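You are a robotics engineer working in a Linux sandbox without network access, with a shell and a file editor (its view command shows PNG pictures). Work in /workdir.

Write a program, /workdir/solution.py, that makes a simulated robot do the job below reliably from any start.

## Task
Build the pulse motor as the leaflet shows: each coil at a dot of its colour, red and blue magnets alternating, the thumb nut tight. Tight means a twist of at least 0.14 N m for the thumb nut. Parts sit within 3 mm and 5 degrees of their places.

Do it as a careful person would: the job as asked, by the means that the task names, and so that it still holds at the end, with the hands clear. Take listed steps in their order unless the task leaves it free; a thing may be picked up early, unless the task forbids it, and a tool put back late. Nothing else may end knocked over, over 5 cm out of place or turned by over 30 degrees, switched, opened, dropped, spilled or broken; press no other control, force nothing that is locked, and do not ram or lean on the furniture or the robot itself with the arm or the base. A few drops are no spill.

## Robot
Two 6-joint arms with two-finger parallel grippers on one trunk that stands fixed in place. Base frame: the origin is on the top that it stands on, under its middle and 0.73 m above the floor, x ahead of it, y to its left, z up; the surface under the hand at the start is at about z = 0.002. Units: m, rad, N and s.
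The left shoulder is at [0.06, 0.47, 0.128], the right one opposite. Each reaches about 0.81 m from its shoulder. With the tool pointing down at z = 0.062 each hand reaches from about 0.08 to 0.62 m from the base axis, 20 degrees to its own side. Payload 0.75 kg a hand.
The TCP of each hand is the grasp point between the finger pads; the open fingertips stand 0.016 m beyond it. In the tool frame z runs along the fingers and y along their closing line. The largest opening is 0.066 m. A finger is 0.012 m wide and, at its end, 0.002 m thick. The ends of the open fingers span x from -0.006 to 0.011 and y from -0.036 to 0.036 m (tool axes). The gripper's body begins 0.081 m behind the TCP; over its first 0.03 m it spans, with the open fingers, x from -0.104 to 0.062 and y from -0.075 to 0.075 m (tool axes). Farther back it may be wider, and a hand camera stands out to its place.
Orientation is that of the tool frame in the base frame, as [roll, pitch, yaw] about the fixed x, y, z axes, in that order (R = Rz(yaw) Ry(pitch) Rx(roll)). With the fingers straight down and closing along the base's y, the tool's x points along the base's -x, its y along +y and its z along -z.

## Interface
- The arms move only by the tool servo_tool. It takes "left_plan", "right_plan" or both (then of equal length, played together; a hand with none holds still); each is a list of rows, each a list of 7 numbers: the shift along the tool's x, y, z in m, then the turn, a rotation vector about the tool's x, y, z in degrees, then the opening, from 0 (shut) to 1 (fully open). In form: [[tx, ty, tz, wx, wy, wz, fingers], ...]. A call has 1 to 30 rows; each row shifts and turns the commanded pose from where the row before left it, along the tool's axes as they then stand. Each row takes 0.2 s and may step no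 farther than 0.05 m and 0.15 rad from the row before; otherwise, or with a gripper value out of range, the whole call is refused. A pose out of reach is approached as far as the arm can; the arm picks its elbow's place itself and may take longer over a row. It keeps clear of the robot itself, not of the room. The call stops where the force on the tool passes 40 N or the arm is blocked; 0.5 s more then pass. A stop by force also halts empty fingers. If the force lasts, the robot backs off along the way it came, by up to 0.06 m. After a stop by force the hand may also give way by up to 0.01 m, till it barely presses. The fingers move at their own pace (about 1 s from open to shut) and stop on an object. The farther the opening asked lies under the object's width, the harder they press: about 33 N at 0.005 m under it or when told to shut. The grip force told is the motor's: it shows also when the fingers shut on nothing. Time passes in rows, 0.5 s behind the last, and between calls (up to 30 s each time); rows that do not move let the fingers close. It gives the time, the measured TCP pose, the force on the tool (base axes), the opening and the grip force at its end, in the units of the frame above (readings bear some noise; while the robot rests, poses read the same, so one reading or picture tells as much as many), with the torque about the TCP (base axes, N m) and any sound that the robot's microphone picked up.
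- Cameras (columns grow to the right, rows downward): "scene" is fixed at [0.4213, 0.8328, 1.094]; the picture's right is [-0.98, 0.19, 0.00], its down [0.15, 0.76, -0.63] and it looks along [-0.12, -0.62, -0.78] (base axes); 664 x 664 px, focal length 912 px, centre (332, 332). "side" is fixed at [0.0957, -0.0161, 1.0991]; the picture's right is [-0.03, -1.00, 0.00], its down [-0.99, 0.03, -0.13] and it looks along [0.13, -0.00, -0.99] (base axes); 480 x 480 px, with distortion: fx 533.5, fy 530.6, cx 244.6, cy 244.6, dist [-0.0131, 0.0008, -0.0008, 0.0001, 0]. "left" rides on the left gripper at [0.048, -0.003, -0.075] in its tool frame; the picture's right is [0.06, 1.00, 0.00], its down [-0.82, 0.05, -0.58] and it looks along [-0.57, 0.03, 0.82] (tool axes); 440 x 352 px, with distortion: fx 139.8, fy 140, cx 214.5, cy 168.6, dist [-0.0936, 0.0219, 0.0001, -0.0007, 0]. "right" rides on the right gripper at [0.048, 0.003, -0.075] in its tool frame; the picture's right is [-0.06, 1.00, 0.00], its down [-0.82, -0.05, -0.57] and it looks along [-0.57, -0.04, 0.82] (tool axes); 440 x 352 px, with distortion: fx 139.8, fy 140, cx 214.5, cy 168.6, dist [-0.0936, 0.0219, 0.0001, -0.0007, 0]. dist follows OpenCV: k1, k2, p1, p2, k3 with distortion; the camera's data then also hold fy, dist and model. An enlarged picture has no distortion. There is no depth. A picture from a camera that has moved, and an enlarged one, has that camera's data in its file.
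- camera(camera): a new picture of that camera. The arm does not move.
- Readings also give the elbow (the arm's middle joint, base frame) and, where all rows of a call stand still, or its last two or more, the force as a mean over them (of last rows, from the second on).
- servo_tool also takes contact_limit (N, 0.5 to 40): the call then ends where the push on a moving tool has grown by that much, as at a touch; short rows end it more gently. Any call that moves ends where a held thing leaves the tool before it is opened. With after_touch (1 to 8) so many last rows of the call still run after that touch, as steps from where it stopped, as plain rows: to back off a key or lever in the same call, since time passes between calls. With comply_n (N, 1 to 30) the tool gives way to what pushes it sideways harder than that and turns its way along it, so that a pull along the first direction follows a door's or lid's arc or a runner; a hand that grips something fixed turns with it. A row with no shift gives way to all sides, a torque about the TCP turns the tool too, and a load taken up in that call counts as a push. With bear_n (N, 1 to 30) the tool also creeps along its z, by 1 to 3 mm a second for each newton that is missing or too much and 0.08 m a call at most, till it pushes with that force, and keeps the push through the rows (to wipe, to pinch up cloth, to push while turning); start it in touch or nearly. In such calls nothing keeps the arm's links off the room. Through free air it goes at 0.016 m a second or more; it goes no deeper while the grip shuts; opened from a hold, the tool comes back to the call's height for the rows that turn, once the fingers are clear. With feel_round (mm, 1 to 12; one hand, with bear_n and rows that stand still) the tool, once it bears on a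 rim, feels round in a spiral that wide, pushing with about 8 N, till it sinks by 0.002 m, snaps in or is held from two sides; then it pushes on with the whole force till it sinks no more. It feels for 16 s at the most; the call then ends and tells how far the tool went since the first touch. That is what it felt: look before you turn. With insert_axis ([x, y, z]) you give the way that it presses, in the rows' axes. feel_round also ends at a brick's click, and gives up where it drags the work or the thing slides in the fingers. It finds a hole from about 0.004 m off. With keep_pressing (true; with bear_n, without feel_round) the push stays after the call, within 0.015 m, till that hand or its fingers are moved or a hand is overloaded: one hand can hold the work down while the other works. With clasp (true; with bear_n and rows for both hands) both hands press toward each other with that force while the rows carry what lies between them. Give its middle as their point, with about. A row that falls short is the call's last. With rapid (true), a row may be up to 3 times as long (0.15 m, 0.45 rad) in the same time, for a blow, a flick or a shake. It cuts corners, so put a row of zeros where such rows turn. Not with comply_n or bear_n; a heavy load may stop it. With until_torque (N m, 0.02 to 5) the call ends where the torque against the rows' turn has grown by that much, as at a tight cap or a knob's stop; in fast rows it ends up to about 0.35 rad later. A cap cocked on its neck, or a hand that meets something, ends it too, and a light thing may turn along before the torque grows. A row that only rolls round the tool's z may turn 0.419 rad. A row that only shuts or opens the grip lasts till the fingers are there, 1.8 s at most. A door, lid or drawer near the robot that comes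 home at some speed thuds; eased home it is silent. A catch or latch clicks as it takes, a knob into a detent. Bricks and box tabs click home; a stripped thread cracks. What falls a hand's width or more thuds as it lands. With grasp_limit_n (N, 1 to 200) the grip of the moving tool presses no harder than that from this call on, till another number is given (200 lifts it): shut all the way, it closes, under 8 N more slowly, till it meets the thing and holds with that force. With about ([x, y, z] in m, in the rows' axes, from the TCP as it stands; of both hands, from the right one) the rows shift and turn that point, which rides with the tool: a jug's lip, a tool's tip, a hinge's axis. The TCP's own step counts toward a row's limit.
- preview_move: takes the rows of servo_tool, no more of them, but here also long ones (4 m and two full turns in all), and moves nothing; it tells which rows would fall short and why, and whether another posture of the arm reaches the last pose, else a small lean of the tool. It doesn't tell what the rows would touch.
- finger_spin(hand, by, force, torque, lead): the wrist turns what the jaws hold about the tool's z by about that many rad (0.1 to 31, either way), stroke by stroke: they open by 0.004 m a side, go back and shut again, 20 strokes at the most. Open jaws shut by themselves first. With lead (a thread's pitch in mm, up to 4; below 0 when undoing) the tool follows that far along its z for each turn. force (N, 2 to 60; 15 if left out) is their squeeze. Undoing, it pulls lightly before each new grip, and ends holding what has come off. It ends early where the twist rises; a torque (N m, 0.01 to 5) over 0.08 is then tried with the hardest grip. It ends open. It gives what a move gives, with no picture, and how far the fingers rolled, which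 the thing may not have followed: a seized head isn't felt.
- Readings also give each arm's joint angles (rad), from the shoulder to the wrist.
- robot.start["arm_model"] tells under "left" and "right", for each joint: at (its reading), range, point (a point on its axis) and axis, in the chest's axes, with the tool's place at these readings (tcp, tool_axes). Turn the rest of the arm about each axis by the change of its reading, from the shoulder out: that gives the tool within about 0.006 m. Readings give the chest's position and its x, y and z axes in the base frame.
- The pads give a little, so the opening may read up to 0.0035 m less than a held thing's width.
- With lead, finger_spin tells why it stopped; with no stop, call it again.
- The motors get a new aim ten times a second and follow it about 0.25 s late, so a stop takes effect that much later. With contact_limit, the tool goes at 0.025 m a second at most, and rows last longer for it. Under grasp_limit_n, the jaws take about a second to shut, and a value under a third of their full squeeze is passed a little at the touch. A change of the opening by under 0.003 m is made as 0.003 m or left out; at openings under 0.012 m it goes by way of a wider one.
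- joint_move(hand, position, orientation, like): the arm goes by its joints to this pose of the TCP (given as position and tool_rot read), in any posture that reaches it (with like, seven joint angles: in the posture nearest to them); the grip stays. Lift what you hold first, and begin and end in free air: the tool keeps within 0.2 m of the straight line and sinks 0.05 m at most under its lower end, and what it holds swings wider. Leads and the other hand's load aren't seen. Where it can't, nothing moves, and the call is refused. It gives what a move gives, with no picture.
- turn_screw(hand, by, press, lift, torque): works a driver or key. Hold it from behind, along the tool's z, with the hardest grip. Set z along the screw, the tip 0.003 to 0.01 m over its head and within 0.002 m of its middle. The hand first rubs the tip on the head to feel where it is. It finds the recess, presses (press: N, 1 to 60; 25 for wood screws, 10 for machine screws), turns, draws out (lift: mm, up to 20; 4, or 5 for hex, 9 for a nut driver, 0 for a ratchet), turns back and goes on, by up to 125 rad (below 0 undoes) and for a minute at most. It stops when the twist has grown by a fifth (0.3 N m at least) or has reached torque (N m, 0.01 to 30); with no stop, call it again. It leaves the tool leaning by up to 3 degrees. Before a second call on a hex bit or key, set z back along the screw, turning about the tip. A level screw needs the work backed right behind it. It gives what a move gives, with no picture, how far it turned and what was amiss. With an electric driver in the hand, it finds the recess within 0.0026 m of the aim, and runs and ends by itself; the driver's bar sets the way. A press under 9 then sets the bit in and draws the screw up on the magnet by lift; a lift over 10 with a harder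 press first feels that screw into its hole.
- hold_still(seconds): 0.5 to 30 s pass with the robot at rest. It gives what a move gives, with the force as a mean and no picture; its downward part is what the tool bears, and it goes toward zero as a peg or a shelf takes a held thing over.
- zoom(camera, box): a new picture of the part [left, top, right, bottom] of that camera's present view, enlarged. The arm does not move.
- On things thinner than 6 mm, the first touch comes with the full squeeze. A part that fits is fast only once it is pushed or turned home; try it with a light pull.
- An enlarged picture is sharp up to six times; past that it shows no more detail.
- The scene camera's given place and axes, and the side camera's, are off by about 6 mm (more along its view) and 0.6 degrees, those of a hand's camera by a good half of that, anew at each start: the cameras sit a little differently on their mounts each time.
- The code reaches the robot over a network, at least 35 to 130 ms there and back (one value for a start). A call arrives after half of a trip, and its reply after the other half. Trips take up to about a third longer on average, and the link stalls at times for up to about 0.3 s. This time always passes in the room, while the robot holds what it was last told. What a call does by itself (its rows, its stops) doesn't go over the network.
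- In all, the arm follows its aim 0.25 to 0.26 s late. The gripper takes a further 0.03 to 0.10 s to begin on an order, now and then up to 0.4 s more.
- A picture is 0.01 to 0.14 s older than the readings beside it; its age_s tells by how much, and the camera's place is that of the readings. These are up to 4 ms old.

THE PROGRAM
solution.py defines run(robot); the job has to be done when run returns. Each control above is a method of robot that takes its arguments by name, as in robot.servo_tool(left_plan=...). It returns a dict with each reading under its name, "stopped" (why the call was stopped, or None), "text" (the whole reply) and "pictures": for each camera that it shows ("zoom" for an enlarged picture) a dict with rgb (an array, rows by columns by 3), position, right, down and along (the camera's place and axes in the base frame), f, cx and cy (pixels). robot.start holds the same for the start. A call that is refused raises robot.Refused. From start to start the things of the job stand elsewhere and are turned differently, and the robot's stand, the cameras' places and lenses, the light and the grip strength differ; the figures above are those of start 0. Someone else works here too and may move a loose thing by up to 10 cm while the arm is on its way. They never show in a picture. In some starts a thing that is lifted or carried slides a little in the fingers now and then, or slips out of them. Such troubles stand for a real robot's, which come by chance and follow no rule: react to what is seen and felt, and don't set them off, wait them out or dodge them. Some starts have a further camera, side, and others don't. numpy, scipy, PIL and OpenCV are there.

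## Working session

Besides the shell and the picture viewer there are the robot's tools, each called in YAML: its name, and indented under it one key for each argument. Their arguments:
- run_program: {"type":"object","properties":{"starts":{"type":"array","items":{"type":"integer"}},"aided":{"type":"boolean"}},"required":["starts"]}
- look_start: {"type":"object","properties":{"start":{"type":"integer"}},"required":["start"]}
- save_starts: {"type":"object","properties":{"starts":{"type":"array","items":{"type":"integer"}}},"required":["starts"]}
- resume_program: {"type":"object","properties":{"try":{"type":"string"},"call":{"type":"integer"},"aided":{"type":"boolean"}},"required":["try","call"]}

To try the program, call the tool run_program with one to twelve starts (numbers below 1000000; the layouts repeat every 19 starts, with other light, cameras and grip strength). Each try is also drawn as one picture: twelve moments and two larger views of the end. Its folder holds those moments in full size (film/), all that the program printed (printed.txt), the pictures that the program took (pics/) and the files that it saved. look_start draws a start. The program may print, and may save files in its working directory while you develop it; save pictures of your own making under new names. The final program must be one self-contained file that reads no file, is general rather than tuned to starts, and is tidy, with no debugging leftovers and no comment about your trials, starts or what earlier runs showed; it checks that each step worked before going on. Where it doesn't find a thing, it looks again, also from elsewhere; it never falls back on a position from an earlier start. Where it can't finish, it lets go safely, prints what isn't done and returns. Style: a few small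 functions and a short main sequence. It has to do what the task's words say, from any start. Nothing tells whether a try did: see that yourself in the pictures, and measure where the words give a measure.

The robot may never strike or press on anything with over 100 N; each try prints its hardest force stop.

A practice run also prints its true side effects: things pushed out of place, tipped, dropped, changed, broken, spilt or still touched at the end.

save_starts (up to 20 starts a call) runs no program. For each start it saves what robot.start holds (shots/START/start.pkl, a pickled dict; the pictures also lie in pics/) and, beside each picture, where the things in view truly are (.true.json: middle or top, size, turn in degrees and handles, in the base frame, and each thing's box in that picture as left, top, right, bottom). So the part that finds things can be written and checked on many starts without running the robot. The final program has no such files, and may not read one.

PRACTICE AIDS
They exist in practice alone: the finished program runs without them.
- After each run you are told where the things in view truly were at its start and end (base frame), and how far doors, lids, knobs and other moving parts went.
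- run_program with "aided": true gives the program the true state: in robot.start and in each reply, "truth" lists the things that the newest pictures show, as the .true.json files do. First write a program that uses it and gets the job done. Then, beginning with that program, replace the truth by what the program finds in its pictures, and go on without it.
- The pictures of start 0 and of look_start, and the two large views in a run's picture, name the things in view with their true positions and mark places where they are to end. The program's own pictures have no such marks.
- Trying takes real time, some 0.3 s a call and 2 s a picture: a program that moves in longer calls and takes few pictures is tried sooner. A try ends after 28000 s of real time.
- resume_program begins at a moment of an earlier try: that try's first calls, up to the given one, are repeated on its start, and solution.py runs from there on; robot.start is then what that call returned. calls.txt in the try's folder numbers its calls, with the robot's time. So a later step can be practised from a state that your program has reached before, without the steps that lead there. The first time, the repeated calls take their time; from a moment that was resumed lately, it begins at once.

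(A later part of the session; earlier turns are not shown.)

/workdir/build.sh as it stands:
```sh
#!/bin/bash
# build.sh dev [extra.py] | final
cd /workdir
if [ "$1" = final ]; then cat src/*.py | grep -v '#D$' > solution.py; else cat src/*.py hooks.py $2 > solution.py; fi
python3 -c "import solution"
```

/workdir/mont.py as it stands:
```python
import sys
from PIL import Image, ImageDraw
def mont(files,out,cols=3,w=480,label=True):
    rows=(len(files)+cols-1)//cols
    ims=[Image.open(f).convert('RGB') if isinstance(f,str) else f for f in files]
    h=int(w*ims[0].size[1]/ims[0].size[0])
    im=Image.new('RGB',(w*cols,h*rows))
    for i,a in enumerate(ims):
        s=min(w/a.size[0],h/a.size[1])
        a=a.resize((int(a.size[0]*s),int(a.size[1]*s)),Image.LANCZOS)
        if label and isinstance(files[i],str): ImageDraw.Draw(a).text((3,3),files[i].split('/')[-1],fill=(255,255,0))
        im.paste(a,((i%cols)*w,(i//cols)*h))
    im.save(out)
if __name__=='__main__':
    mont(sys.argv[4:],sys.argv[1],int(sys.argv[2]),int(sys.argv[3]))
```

run_program:
  starts: [11,14]

```text
start 11: the program ran to its end; ended at 613 s after 418 calls; force stops 0; side effects: pm nut is still touched; picture: runs/010_start11/film.png
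truly, at the start (base frame, m): stator base middle [0.322, -0.126, 0.047], turned -3.0 degrees; yellow stator coil middle [0.182, 0.056, 0.013], turned -64.0 degrees; green stator coil middle [0.252, 0.183, 0.013], turned 61.0 degrees; white stator coil middle [0.388, 0.035, 0.013], turned -88.0 degrees; yellow stator coil middle [0.432, 0.114, 0.013], turned 92.0 degrees; green stator coil middle [0.116, 0.025, 0.011], turned 97.0 degrees; white stator coil middle [0.249, 0.101, 0.013], turned 19.0 degrees; brass spacer middle [0.399, 0.181, 0.015], turned 4.0 degrees; magnet rotor middle [0.279, -0.408, 0.016], turned 148.0 degrees; red magnet plug middle [0.115, -0.243, 0.012], turned -49.0 degrees; blue magnet plug middle [0.223, -0.241, 0.014], turned 89.0 degrees; red magnet plug middle [0.125, -0.068, 0.012], turned 109.0 degrees; blue magnet plug middle [0.075, -0.176, 0.012], turned -66.0 degrees; thrust collar middle [0.202, 0.284, 0.007], turned 123.0 degrees; thumb nut middle [0.346, 0.206, 0.011], turned 75.0 degrees; leaflet middle [0.579, -0.059, 0.133], turned -90.0 degrees
truly, at the end (base frame, m): stator base middle [0.322, -0.126, 0.047], turned -3.0 degrees; yellow stator coil middle [0.37, -0.121, 0.029], turned -96.0 degrees; green stator coil middle [0.296, -0.159, 0.029], turned 68.0 degrees; white stator coil middle [0.344, -0.161, 0.029], turned -80.0 degrees; yellow stator coil middle [0.274, -0.116, 0.029], turned 59.0 degrees; green stator coil middle [0.348, -0.078, 0.029], turned 135.0 degrees; white stator coil middle [0.3, -0.075, 0.029], turned -85.0 degrees; magnet rotor middle [0.323, -0.118, 0.058], turned 175.0 degrees; red magnet plug middle [0.318, -0.166, 0.059], turned -124.0 degrees; blue magnet plug middle [0.371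, -0.123, 0.059], turned 81.0 degrees; red magnet plug middle [0.327, -0.071, 0.059], turned 76.0 degrees; blue magnet plug middle [0.275, -0.114, 0.059], turned -90.0 degrees; thrust collar middle [0.323, -0.118, 0.077], turned -102.0 degrees; thumb nut middle [0.322, -0.118, 0.099], turned 20.0 degrees; fuse cartridge middle [0.37, 0.398, 0.018], turned -90.0 degrees; bleed resistor middle [0.313, 0.398, 0.013], turned -95.0 degrees
30 collar q [1.0, 0.98, 1.0, 0.98]]
  load [-0.17  0.09 -0.07  0.39  3.33  0.23] 20.7
   [pic 131 rotor q [0.91, 0.91, 0.91, 0.91]]
  host [ -1.08  -0.68  -0.16   0.6   -0.35 178.44] [ 336.02 -116.56   43.41]
   [pic 132 collar q [0.93, 0.93, 0.92, 0.92]]
  load [ 0.23  0.09 -0.2   0.95 -1.29  0.56] 20.7
   sink [ 0.02 -0.62 23.52] [-1.7, 2.8, 1.3]
   sink [ 0.3   0.5  17.93] [-0.4, 1.7, 1.1]
   sink [ 0.99  0.01 15.26] [-1.6, 3.6, 0.4]
   sink [ 0.31  0.45 12.92] [1.3, -3.2, 2.0]
   [pic 133 collar q [0.89]]
  placed (array([ 0.04, -0.88, -1.07]), np.float64(1.8))
STATE s13 384 565.7
thumb nut cost 1.9 left lean 0 [180.   0.   1.] call 384
   [pic 134 thumb nut q [0.89, 0.19, 0.13]]
  seen [-2.15 -0.73 -1.3   0.91  1.27  0.  ] [353.43 208.81   1.31]
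  at [-0.16  0.97  0.03]
   [pic 135 thumb nut q [0.95, 0.93, 0.95, 0.95]]
  load [-0.11  0.01  0.47  0.28  0.25  0.  ] 26.0
   [pic 136 thumb nut q [0.85, 0.85, 0.45, 0.85]]
  load [-0.   -0.01  0.02  0.03 -0.08 -0.  ] 26.0
   sink [-0.94  1.5   0.47] [-1.9, 7.2, 4.7]
   sink [-0.06 -1.92  1.33] [-2.6, 8.6, 8.0]
   sink [-0.56 -2.05  1.32] [-1.5, 6.0, 11.9]
   sink [-0.5  -2.29  1.44] [-2.4, 6.7, 15.0]
thumb nut cost 1.1 right lean 0 None call 400
   [pic 137 thumb nut q [0.9]]
  seen [ 0.68  3.49  0.23  0.04 -0.2  -0.  ] [181.84   0.39   2.67]
  at [-0.38 -0.55 -0.07]
   [pic 138 thumb nut q [0.85, 0.85, 0.43, 0.85]]
  load [-0.32 -0.15  0.45 -0.18 -0.43 -0.01] 26.0
   [pic 139 rotor q [0.83, 0.83, 0.83, 0.83]]
  host [ -0.45  -0.23   0.72   0.33   0.01 173.87] [ 336.24 -117.01   44.14]
   [pic 140 thumb nut q [0.85, 0.9, 0.85, 0.69]]
  load [ 0.15  0.06 -0.2  -0.41  0.43 -0.  ] 26.0
   sink [-0.33 -0.    7.98] [0.4, -0.1, 2.2]
   sink [-0.1   0.3   8.22] [-5.0, -7.1, 2.5]
   sink [-0.19  0.18  7.91] [-4.8, -7.0, 4.3]
   sink [-0.19  0.18  7.91] [-5.1, -8.3, 5.8]
   sink [-0.47 -0.2   8.35] [-5.2, -11.3, 9.7]
STATE nut 418 613.2
Traceback (most recent call last):
  File "solution.py", line 951, in dev_run
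    try: main(spy)
         ~~~~^^^^^
  File "solution.py", line 907, in run
    fit(bench, to_do[0])
    ~~~^^^^^^^^^^^^^^^^^
  File "solution.py", line 882, in fit
    return put(bench, arm, seat)
  File "solution.py", line 853, in put
    if seat.shape is NUT: sink(arm, goal, 0); save_state(bench, arm.robot, 'nut'); raise SystemError  #D
                                                                                   ^^^^^^^^^^^^^^^^^
SystemError

calls 418 pics 141 sim t 613.2 real 1167 in calls 1069

start 14: the program ran to its end; ended at 583 s after 388 calls; force stops 0; side effects: pm nut is still touched; picture: runs/010_start14/film.png
truly, at the start (base frame, m): stator base middle [0.298, -0.04, 0.047], turned -90.0 degrees; yellow stator coil middle [0.136, 0.103, 0.011], turned 122.0 degrees; green stator coil middle [0.193, 0.166, 0.013], turned 159.0 degrees; white stator coil middle [0.342, 0.086, 0.013], turned 6.0 degrees; yellow stator coil middle [0.404, 0.104, 0.013], turned 52.0 degrees; green stator coil middle [0.178, 0.226, 0.013], turned -83.0 degrees; white stator coil middle [0.262, 0.083, 0.013], turned 153.0 degrees; brass spacer middle [0.142, 0.02, 0.013], turned 164.0 degrees; magnet rotor middle [0.367, -0.263, 0.016], turned 21.0 degrees; red magnet plug middle [0.326, 0.154, 0.014], turned 28.0 degrees; blue magnet plug middle [0.235, -0.174, 0.014], turned 149.0 degrees; red magnet plug middle [0.197, -0.389, 0.014], turned 170.0 degrees; blue magnet plug middle [0.198, -0.248, 0.014], turned 48.0 degrees; thrust collar middle [0.11, 0.163, 0.005], turned -140.0 degrees; thumb nut middle [0.388, 0.266, 0.011], turned -179.0 degrees; terminal nut middle [0.285, 0.33, 0.011], turned -90.0 degrees
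truly, at the end (base frame, m): stator base middle [0.298, -0.04, 0.047], turned -90.0 degrees; yellow stator coil middle [0.305, -0.087, 0.029], turned 102.0 degrees; green stator coil middle [0.347, -0.063, 0.029], turned -141.0 degrees; white stator coil middle [0.347, -0.016, 0.029], turned -83.0 degrees; yellow stator coil middle [0.305, 0.008, 0.029], turned 102.0 degrees; green stator coil middle [0.263, -0.016, 0.029], turned -23.0 degrees; white stator coil middle [0.264, -0.063, 0.029], turned 113.0 degrees; brass spacer middle [0.305, -0.04, 0.031], turned 145.0 degrees; magnet rotor middle [0.305, -0.039, 0.058], turned 56.0 degrees; red magnet plug middle [0.266, -0.012, 0.059], turned 13.0 degrees; blue magnet plug middle [0.333, 0.0, 0.059], turned 143.0 degrees; red magnet plug middle [0.345, -0.066, 0.059], turned -67.0 degrees; blue magnet plug middle [0.279, -0.079, 0.059], turned 53.0 degrees; thrust collar middle [0.305, -0.04, 0.077], turned -124.0 degrees; thumb nut middle [0.305, -0.04, 0.099], turned -44.0 degrees; leaflet middle [0.569, -0.04, 0.133], turned -90.0 degrees
54 -38.69  44.04]
   [pic 114 blue magnet q [0.78, 0.56, 0.6, 0.81]]
  load [ 0.06 -0.04 -0.1  -0.2   0.09  0.  ] 18.5
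   sink [-0.38  0.05  6.9 ] [0.1, 0.0, 2.4]
   sink [-0.53 -0.21  5.11] [-3.3, -5.4, 2.0]
   sink [-0.21 -0.52  1.18] [-2.9, -5.6, -0.3]
   [pic 115 blue magnet q [0.55]]
  placed (array([-0.18, -0.13,  0.81]), np.float64(1.7))
STATE s12 350 525.5
collar cost 2.5 left lean 11 None call 350
   [pic 116 collar q [0.98, 0.1, 0.08]]
  seen [ 0.4  -0.86  1.55 -0.31  0.09 -0.  ] [110.26 163.82  -0.83]
  at [1.3  0.31 0.77]
   [pic 117 collar q [1.0, 1.0, 0.59, 1.0]]
  load [-0.6  -0.32 -0.67  0.26 -0.31 -0.05] 20.6
   [pic 118 rotor q [0.83, 0.83, 0.83, 0.56]]
  host [-0.36 -0.43 -0.3   0.09  0.15  0.56] [306.   -38.83  43.73]
   [pic 119 collar q [1.0, 1.0, 0.62, 1.0]]
  load [ 0.03  0.01  0.01 -0.11  0.07  0.02] 20.6
   sink [-0.28  0.67 19.83] [-4.3, 8.9, -1.9]
   sink [ 1.05  0.5  18.02] [-2.8, 6.2, -0.2]
   sink [ 0.47 -0.74 18.17] [-1.2, 3.2, 0.3]
   sink [-1.08  0.05 13.74] [1.7, -1.8, 3.0]
   [pic 120 collar q [0.8]]
  placed (array([-0.16,  0.45, -0.29]), np.float64(0.5))
STATE s13 371 557.6
thumb nut cost 1.9 left lean 0 None call 371
   [pic 121 thumb nut q [0.89, 0.1]]
  seen [-0.93 -1.36  1.25 -5.53 -4.06  0.  ] [387.66 267.35   4.53]
  at [ 0.07 -0.86 -0.53]
   [pic 122 thumb nut q [0.89, 0.89, 0.89, 0.66]]
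  load [-0.47 -0.4   1.55 -0.09 -0.34  0.  ] 25.8
   [pic 123 rotor q [0.84, 0.84, 0.84, 0.84]]
  host [-0.65 -0.28  0.34  0.19  0.21 -0.  ] [305.3  -38.7   44.07]
   [pic 124 thumb nut q [0.84, 0.84, 0.85, 0.85]]
  load [-0.02  0.02  0.03 -0.04  0.07 -0.  ] 25.8
   sink [-0.48 -0.61 10.06] [-1.6, 5.6, -0.3]
   sink [ 1.03 -0.62  7.98] [1.5, -3.0, 3.3]
   sink [ 1.16 -0.89  8.89] [1.9, -0.7, 3.6]
   sink [ 1.14 -0.85  7.96] [5.1, -9.3, 10.6]
   sink [ 1.14 -0.85  7.82] [0.1, 1.6, 5.1]
   sink [ 1.14 -0.85  7.96] [5.8, -9.8, 12.0]
STATE nut 388 583.2
Traceback (most recent call last):
  File "solution.py", line 951, in dev_run
    try: main(spy)
         ~~~~^^^^^
  File "solution.py", line 907, in run
    fit(bench, to_do[0])
    ~~~^^^^^^^^^^^^^^^^^
  File "solution.py", line 882, in fit
    return put(bench, arm, seat)
  File "solution.py", line 853, in put
    if seat.shape is NUT: sink(arm, goal, 0); save_state(bench, arm.robot, 'nut'); raise SystemError  #D
                                                                                   ^^^^^^^^^^^^^^^^^
SystemError

calls 388 pics 125 sim t 583.2 real 1127 in calls 1048
```

```bash
cd /workdir
grep -v -e sink -e '  at' runs/010_start11/printed.txt | grep -v 'pic.*q \[\(0.[89]\|1.0\)' | cut -c1-170
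```

```text
misfit 0.7650649341215845
   [pic 18 spacer q [] NONE]
   [pic 19 spacer q [] NONE]
   [pic 20 spacer q [] NONE]
   [pic 21 spacer q [0.32, 0.33] NONE]
   [pic 22 red magnet q [0.46, 0.42] NONE]
   [pic 23 red magnet q [0.36, 0.36] NONE]
   [pic 24 red magnet q [] NONE]
   [pic 25 blue magnet q [0.35, 0.35] NONE]
   [pic 26 collar q [0.35, 0.38] NONE]
   [pic 38 spacer q [] NONE]
   [pic 41 spacer q [] NONE]
   [pic 54 spacer q [0.35, 0.36] NONE]
   [pic 55 spacer q [0.31, 0.28] NONE]
   [pic 56 collar q [0.26, 0.27, 0.34] NONE]
   [pic 60 thumb nut q [0.73, 0.72]]
FOUND leaflet [502.13 -51.37   0.74] [-0. -0.  0.]
FOUND base [ 336.11 -117.15    1.96] [-0. -0. -2.]
FOUND red magnet [140.05 -65.6   -0.76] [ 0. -0.  0.]
FOUND red magnet [ 131.24 -240.03   -0.1 ] [ 0. -0.  0.]
FOUND blue magnet [  90.27 -172.88   -0.34] [ 0. -0. -0.]
FOUND blue magnet [ 236.25 -242.39   -0.45] [-0. -0. -0.]
FOUND rotor [ 295.78 -407.81    1.92] [-0. -0. 59.]
FOUND green coil [127.62  20.13   0.01] [-0. -0.  0.]
FOUND yellow coil [193.84  56.54   0.84] [-0. -0. -0.]
FOUND white coil [261.86 101.5    0.79] [-0. -3.  0.]
FOUND yellow coil [444.29 119.29   0.24] [ 0. -0. -0.]
FOUND white coil [400.7   39.49   0.38] [-0. -0.  0.]
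FOUND spacer [406.27 186.99  -0.95] [ 0. -0. -0.]
FOUND thumb nut [355.54 209.56   2.66] [-1. -2. -0.]
FOUND green coil [260.74 184.2    0.04] [-0. -1.  0.]
FOUND collar [210.28 284.12  -0.81] [ 0. -0.  0.]
STATE survey 106 192.6
spacer cost 2.7 left lean 34 None call 106
   [pic 64 spacer q [] NONE]
Trying again: the spacer is not where it was.
spacer cost 2.7 left lean 34 None call 113
  seen [-1.86 -0.03 -0.41 -0.83  0.85 -0.  ] [456.88 163.3   -1.29]
  load [ 1.49  0.1  -1.08 -0.21  1.44 -0.12] 16.8
  host [-0.05 -0.41  0.51 -0.19  0.07 -0.02] [ 336.04 -117.55    2.47]
  load [ 0.14  0.16 -0.17 -1.05 -0.19 -0.68] 16.8
   [pic 71 spacer q [0.71]]
  placed (array([ 0.88,  1.09, -0.9 ]), np.float64(0.4))
STATE s1 130 228.5
yellow coil cost 1.1 right lean 0 None call 130
  seen [ 1.25  1.33  1.71  0.49  0.04 -0.  ] [195.08  57.88   2.55]
  load [-0.46 -0.16 -0.28  0.4  -0.71 -0.  ] 32.8
  host [ 0.39 -0.01 -0.7   0.31 -0.22  0.13] [ 336.44 -117.58    1.77]
  load [ 0.06  0.01 -0.07 -0.    0.16  0.  ] 32.8
  placed (array([ 0.11,  0.58, -0.12]), np.float64(0.3))
STATE s2 150 257.4
green coil cost 1.1 right lean 0 None call 150
  seen [ 1.67  5.24 -0.29  0.6  -0.28 -0.  ] [129.28  25.37  -0.32]
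   [pic 78 green coil q [0.56, 0.95, 0.42, 0.95]]
  load [ 0.33 -0.25 -1.05 -0.41 -0.27  0.  ] 33.0
  host [ 0.07  0.18  0.48  0.01 -0.05 -0.15] [ 336.51 -117.4     2.25]
   [pic 80 green coil q [0.59, 0.94, 0.5, 0.94]]
  load [ 0.04 -0.   -0.04  0.06  0.08 -0.  ] 33.0
  placed (array([ 0.7 , -0.28, -0.3 ]), np.float64(0.3))
STATE s3 168 281.8
white coil cost 1.7 right lean 11 None call 168
  seen [0.97 1.12 0.63 0.39 2.94 0.  ] [262.79 102.63   1.46]
  load [ 0.48 -0.17 -0.92  0.32 -0.31 -0.07] 32.8
  host [ 0.62  0.11 -0.1   0.13  0.07 -0.06] [ 337.13 -117.32    2.15]
  load [ 0.12  0.   -0.1   0.02  0.13 -0.  ] 32.8
Trying again: the white coil does not slide on.
  host [-0.9   0.28 -0.54 -0.12  0.03  0.18] [ 336.25 -117.      1.61]
  load [ 0.01 -0.    0.    0.    0.03 -0.  ] 32.8
  placed (array([-0.08,  0.53, -0.12]), np.float64(0.4))
STATE s4 198 319.4
yellow coil cost 3.3 left lean 23 None call 198
  seen [-2.79  0.29  0.22  0.18 -0.14  0.  ] [441.5  119.59   0.45]
  load [ 0.19 -0.05 -0.56 -0.76 -0.34  0.32] 32.8
  host [-0.65  0.9   0.52  0.09 -0.09 -0.08] [ 335.64 -116.07    2.12]
  load [ 0.02 -0.    0.06  0.07  0.08 -0.03] 32.9
  placed (array([ 1.71, -1.01, -0.24]), np.float64(0.5))
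STATE s5 219 348.6
green coil cost 3.1 right lean 34 None call 219
  seen [ 3.79  1.64  2.35  0.32  0.2  -0.  ] [264.51 185.85   2.42]
  load [-1.24 -0.18  1.7   0.5  -0.7  -0.34] 32.9
  host [ 1.35 -1.77 -0.08 -0.06  0.07 -0.14] [ 336.91 -117.89    2.05]
  load [ 0.19 -0.01 -0.04 -0.    0.1   0.  ] 32.9
  placed (array([-1.25,  1.3 , -0.51]), np.float64(0.4))
STATE s6 243 383.4
white coil cost 2.6 right lean 23 None call 243
  seen [ 0.73 -2.29  2.05  0.15  0.08 -0.  ] [401.41  37.2    2.44]
  load [ 0.15 -0.17  1.13  0.42  0.27 -0.18] 32.8
  host [ 0.25  0.03 -0.44 -0.01  0.09 -0.02] [ 337.17 -117.87    1.61]
   [pic 102 white coil q [0.47, 0.57, 0.98, 0.6]]
  load [ 0.1  -0.01 -0.08 -0.01  0.04  0.  ] 32.8
  placed (array([-1.8 ,  1.07, -0.92]), np.float64(0.2))
STATE s7 264 409.7
rotor cost 1.1 right lean 0 None call 264
  seen [-0.65  1.52 -0.28  0.04  0.05  0.08] [ 294.15 -407.58    1.62]
  load [-0.33 -0.01 -1.15  0.05  0.3   1.56] 28.9
   [pic 106 base q [0.65, 0.59, 0.65, 0.65]]
  host [-0.06  0.75  0.39  0.1   0.02  0.16] [ 337.14 -117.12    2.01]
  load [-0.36 -0.14  0.42  0.52 -0.54 -0.32] 28.9
  placed (array([-0.4 ,  0.26, -0.13]), np.float64(0.3))
STATE s8 283 434.7
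red magnet cost 1.4 right lean 0 None call 283
  seen [-1.18 -0.48  0.51 -0.05 -0.04  0.  ] [138.87 -66.09  -0.26]
  load [-0.56 -0.19 -0.38  0.17  0.59 -0.  ] 18.4
  host [-0.36 -0.33 -0.01 -0.15  0.17 -0.15] [ 336.87 -117.31   43.87]
  load [ 0.06 -0.   -0.15 -0.01  0.03  0.  ] 18.4
   [pic 113 red magnet q [0.57]]
  placed (array([ 0.34, -0.97, -0.42]), np.float64(2.2))
STATE s9 305 460.5
red magnet cost 1.8 right lean 0 None call 305
  seen [-0.78 -2.04 -0.8  -0.4  -0.24  0.  ] [ 130.46 -242.07   -0.92]
  load [-0.66 -0.19  0.91  0.18  0.51  0.  ] 18.5
  host [ 0.15  0.49  0.52  0.35  1.99 -1.76] [ 336.39 -117.14   44.39]
  load [ 0.01 -0.02 -0.16 -0.04  0.09  0.  ] 18.5
   [pic 118 red magnet q [0.79]]
  placed (array([ 0.43, -1.41, -2.71]), np.float64(0.4))
STATE s10 325 485.3
blue magnet cost 1.4 right lean 0 None call 325
  seen [ 1.19  1.45  1.54  0.09 -0.3  -0.  ] [ 237.44 -240.94    1.09]
   [pic 120 blue magnet q [0.76, 0.65, 0.76, 0.65]]
  load [-0.69 -0.18  0.31  0.35 -0.37  0.  ] 18.4
  host [   0.45   -0.27   -0.64    2.92   -0.49 -176.64] [ 336.69 -116.74   43.74]
   [pic 122 blue magnet q [0.76, 0.76, 0.57, 0.57]]
  load [ 0.1   0.01 -0.21 -0.02  0.09  0.  ] 18.4
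  placed (array([-1.88,  0.22, -0.43]), np.float64(0.3))
STATE s11 344 507.0
blue magnet cost 1.4 right lean 0 None call 344
  seen [-0.91 -1.38 -0.37 -0.31 -0.12 -0.  ] [  89.36 -174.26   -0.72]
   [pic 125 blue magnet q [0.76, 0.58, 0.76, 0.52]]
  load [ 0.54 -0.19 -0.59  0.34  0.08 -0.  ] 18.5
  host [ 0.88  0.05 -0.16 -0.06  0.23  2.88] [ 336.71 -117.62   43.58]
  load [-0.01 -0.01  0.03 -0.13  0.19  0.  ] 18.5
  placed (array([-0.97,  0.87, -0.02]), np.float64(0.4))
STATE s12 363 530.3
collar cost 3.8 left lean 34 None call 363
  seen [-3.05  0.41  0.38 -0.21  0.54 -0.  ] [207.22 284.53  -0.44]
  load [-0.17  0.09 -0.07  0.39  3.33  0.23] 20.7
  host [ -1.08  -0.68  -0.16   0.6   -0.35 178.44] [ 336.02 -116.56   43.41]
  load [ 0.23  0.09 -0.2   0.95 -1.29  0.56] 20.7
  placed (array([ 0.04, -0.88, -1.07]), np.float64(1.8))
STATE s13 384 565.7
thumb nut cost 1.9 left lean 0 [180.   0.   1.] call 384
  seen [-2.15 -0.73 -1.3   0.91  1.27  0.  ] [353.43 208.81   1.31]
  load [-0.11  0.01  0.47  0.28  0.25  0.  ] 26.0
  load [-0.   -0.01  0.02  0.03 -0.08 -0.  ] 26.0
thumb nut cost 1.1 right lean 0 None call 400
  seen [ 0.68  3.49  0.23  0.04 -0.2  -0.  ] [181.84   0.39   2.67]
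  load [-0.32 -0.15  0.45 -0.18 -0.43 -0.01] 26.0
  host [ -0.45  -0.23   0.72   0.33   0.01 173.87] [ 336.24 -117.01   44.14]
  load [ 0.15  0.06 -0.2  -0.41  0.43 -0.  ] 26.0
STATE nut 418 613.2
Traceback (most recent call last):
  File "solution.py", line 951, in dev_run
    try: main(spy)
         ~~~~^^^^^
  File "solution.py", line 907, in run
    fit(bench, to_do[0])
    ~~~^^^^^^^^^^^^^^^^^
  File "solution.py", line 882, in fit
    return put(bench, arm, seat)
  File "solution.py", line 853, in put
SystemError

calls 418 pics 141 sim t 613.2 real 1167 in calls 1069
```

View /workdir/runs/010_start11/film.png

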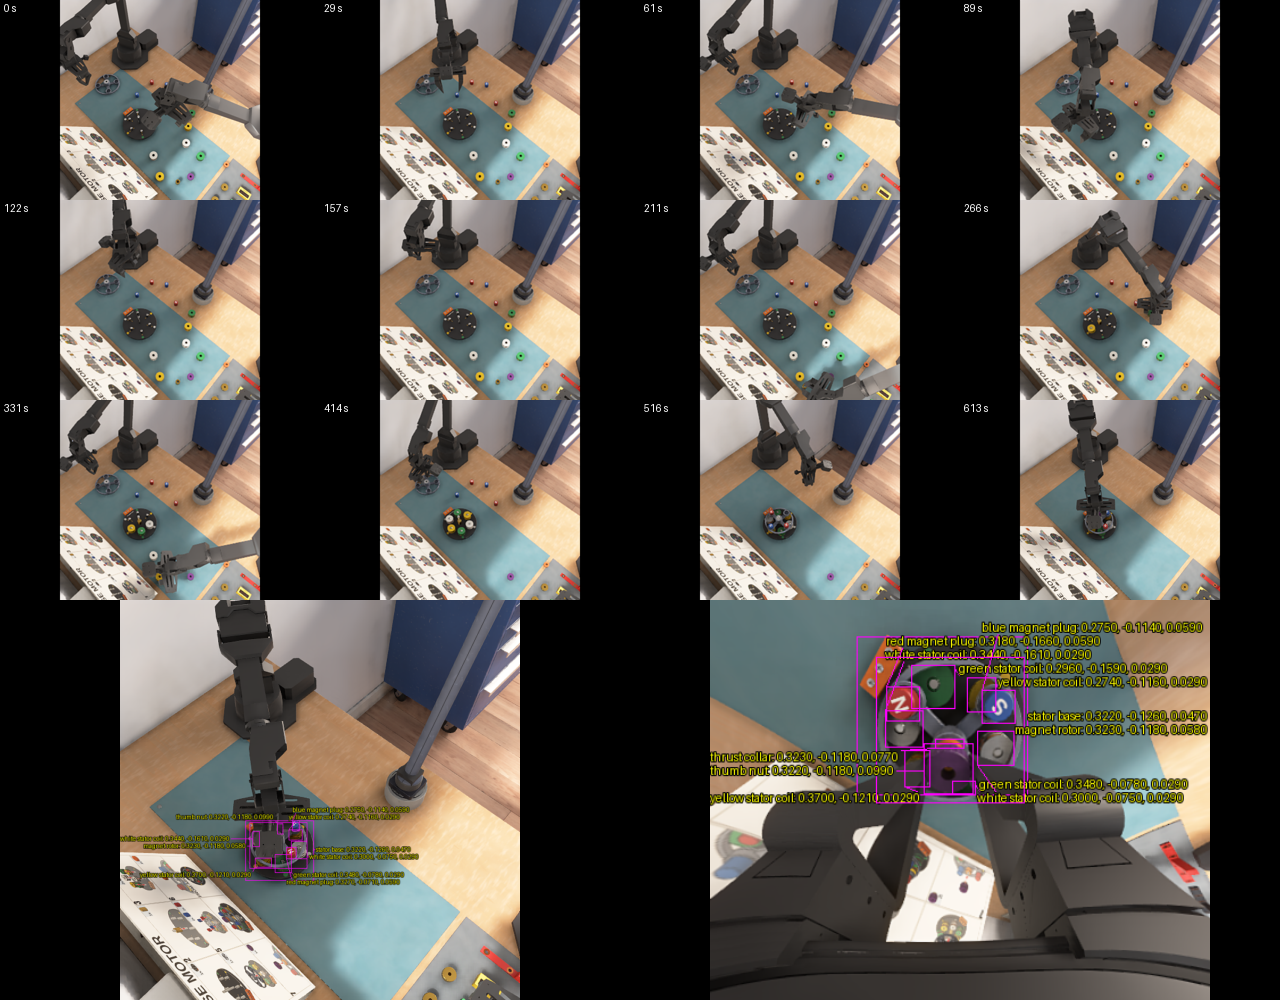

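```bash
cd /workdir && ls && cat build.sh hooks.py && wc -l src/*.py
```

```text
ana1.py
ana10.py
ana11.py
ana12.py
ana13.py
ana14.py
ana2.py
ana3.py
ana4.py
ana5.py
ana6.py
ana7.py
ana8.py
ana9.py
build.sh
cal5.pkl
dev.py
explib.py
hooks.py
kin.py
kin5.pkl
lay.py
mont.py
pics
runs
rz.py
shots
solution.py
src
start0
t_fit.py
t_geo.py
v
vis0.py
#!/bin/bash
# build.sh dev [extra.py] | final
cd /workdir
if [ "$1" = final ]; then cat src/*.py | grep -v '#D$' > solution.py; else cat src/*.py hooks.py $2 > solution.py; fi
python3 -c "import solution"

# ======== development hooks
import pickle, time, traceback, io
from PIL import Image
np.set_printoptions(precision=2, suppress=True, linewidth=200)
LOG = []
_View = View.__init__
def _vinit(self, picture, camera, screens=()):
    _View(self, picture, camera, screens)
    b = io.BytesIO(); Image.fromarray(picture['rgb']).save(b, 'PNG', compress_level=3)
    self.entry = dict(png=b.getvalue(), f=picture['f'], cx=picture['cx'], cy=picture['cy'], camera=camera, screens=screens, fits=[])
    self.number = len(LOG); LOG.append(self.entry)
View.__init__ = _vinit
_refine = refine
def refine(view, shape, guess, spread, reaches=(10, 8, 6, 4, 3, 2, 2)):
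    T, q = _refine(view, shape, guess, spread, reaches)
    view.entry['fits'].append((dict(vars(shape)), guess, T, q))
    return T, q
_best_fit = best_fit
def best_fit(view, shape, *a, **k):
    T = _best_fit(view, shape, *a, **k)
    print('   [pic %d %s q %s%s]' % (view.number, shape.name, [round(float(f[3]), 2) for f in view.entry['fits']], '' if T is not None else ' NONE'))
    return T
class Spy:
    def __init__(s, robot): s._r = robot; s.n = 0; s.last = robot.start; s.real = 0
    def __getattr__(s, name):
        f = getattr(s._r, name)
        if name in ('start', 'Refused'): return f
        def g(**k):
            t = time.time(); r = f(**k); s.n += 1; s.real += time.time() - t
            if 't' in r: s.last = r
            if r.get('truth'): s.truth = r['truth']
            text = [l for l in r['text'].split('\n') if not l.startswith(('left_', 'right_', 'chest', 't:'))]
            if name not in ('zoom',) and (r['stopped'] or name == 'finger_spin' or 'sound' in r['text'].lower() or 'hear' in r['text'].lower()): print('   <%d %s %s>' % (s.n, name, ' | '.join(text)[:600]))
            return r
        return g
def dev_run(robot, main):
    spy = Spy(robot); t = time.time()
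    try: main(spy)
    except Exception: print(traceback.format_exc())
    finally:
        print('calls', spy.n, 'pics', len(LOG), 'sim t', spy.last.get('t'), 'real', round(time.time() - t), 'in calls', round(spy.real))
        pickle.dump(LOG, open('log.pkl', 'wb'))

def save_state(bench, robot, name):
    print('STATE', name, robot.n, robot.last.get('t'))
    A = [{k: (v if k != 'load' or v is None else (v.shape.name, v.pose)) for k, v in vars(a).items() if k not in ('robot', 'reply')} for a in bench.arms]
    for a, x in zip(bench.arms, A): x['reply'] = {k: v for k, v in a.reply.items() if k != 'pictures'}; x['lens'] = dict(a.lens, rgb=np.zeros(a.lens['rgb'].shape[:2] + (0,)))
    f = lambda L: [(dict(vars(t.shape)), t.pose) for t in L]
    pickle.dump((A, f(bench.fixed), f(bench.loose), f(bench.motor), [a.side for a in bench.out]), open(name + '.pkl', 'wb'))
def load_state(robot, data):
    A, fixed, loose, motor, out = pickle.loads(data)
    N = {s.name: s for s in [seat.shape for seat in SEATS] + [LEAFLET, STANDS]}
    bench = Bench.__new__(Bench); bench.arms = []
    for x in A:
        a = Arm.__new__(Arm); vars(a).update(x); a.robot = robot
        if a.load: a.load = Thing(N[a.load[0]], a.load[1])
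        bench.arms.append(a)
    bench.fixed, bench.loose = [[Thing(N[d['name']], T) for d, T in L] for L in (fixed, loose)]
    bench.motor = [Thing(Shape(**d), T) for d, T in motor]; bench.out = [a for a in bench.arms if a.side in out]
    return bench
_run = run
def run(robot): dev_run(robot, _run)
   60 src/a_geom.py
  100 src/b_parts.py
  153 src/c_vision.py
  166 src/d_arm.py
   58 src/e_bench.py
  134 src/f_find.py
  215 src/g_hands.py
   26 src/h_main.py
  912 total
```

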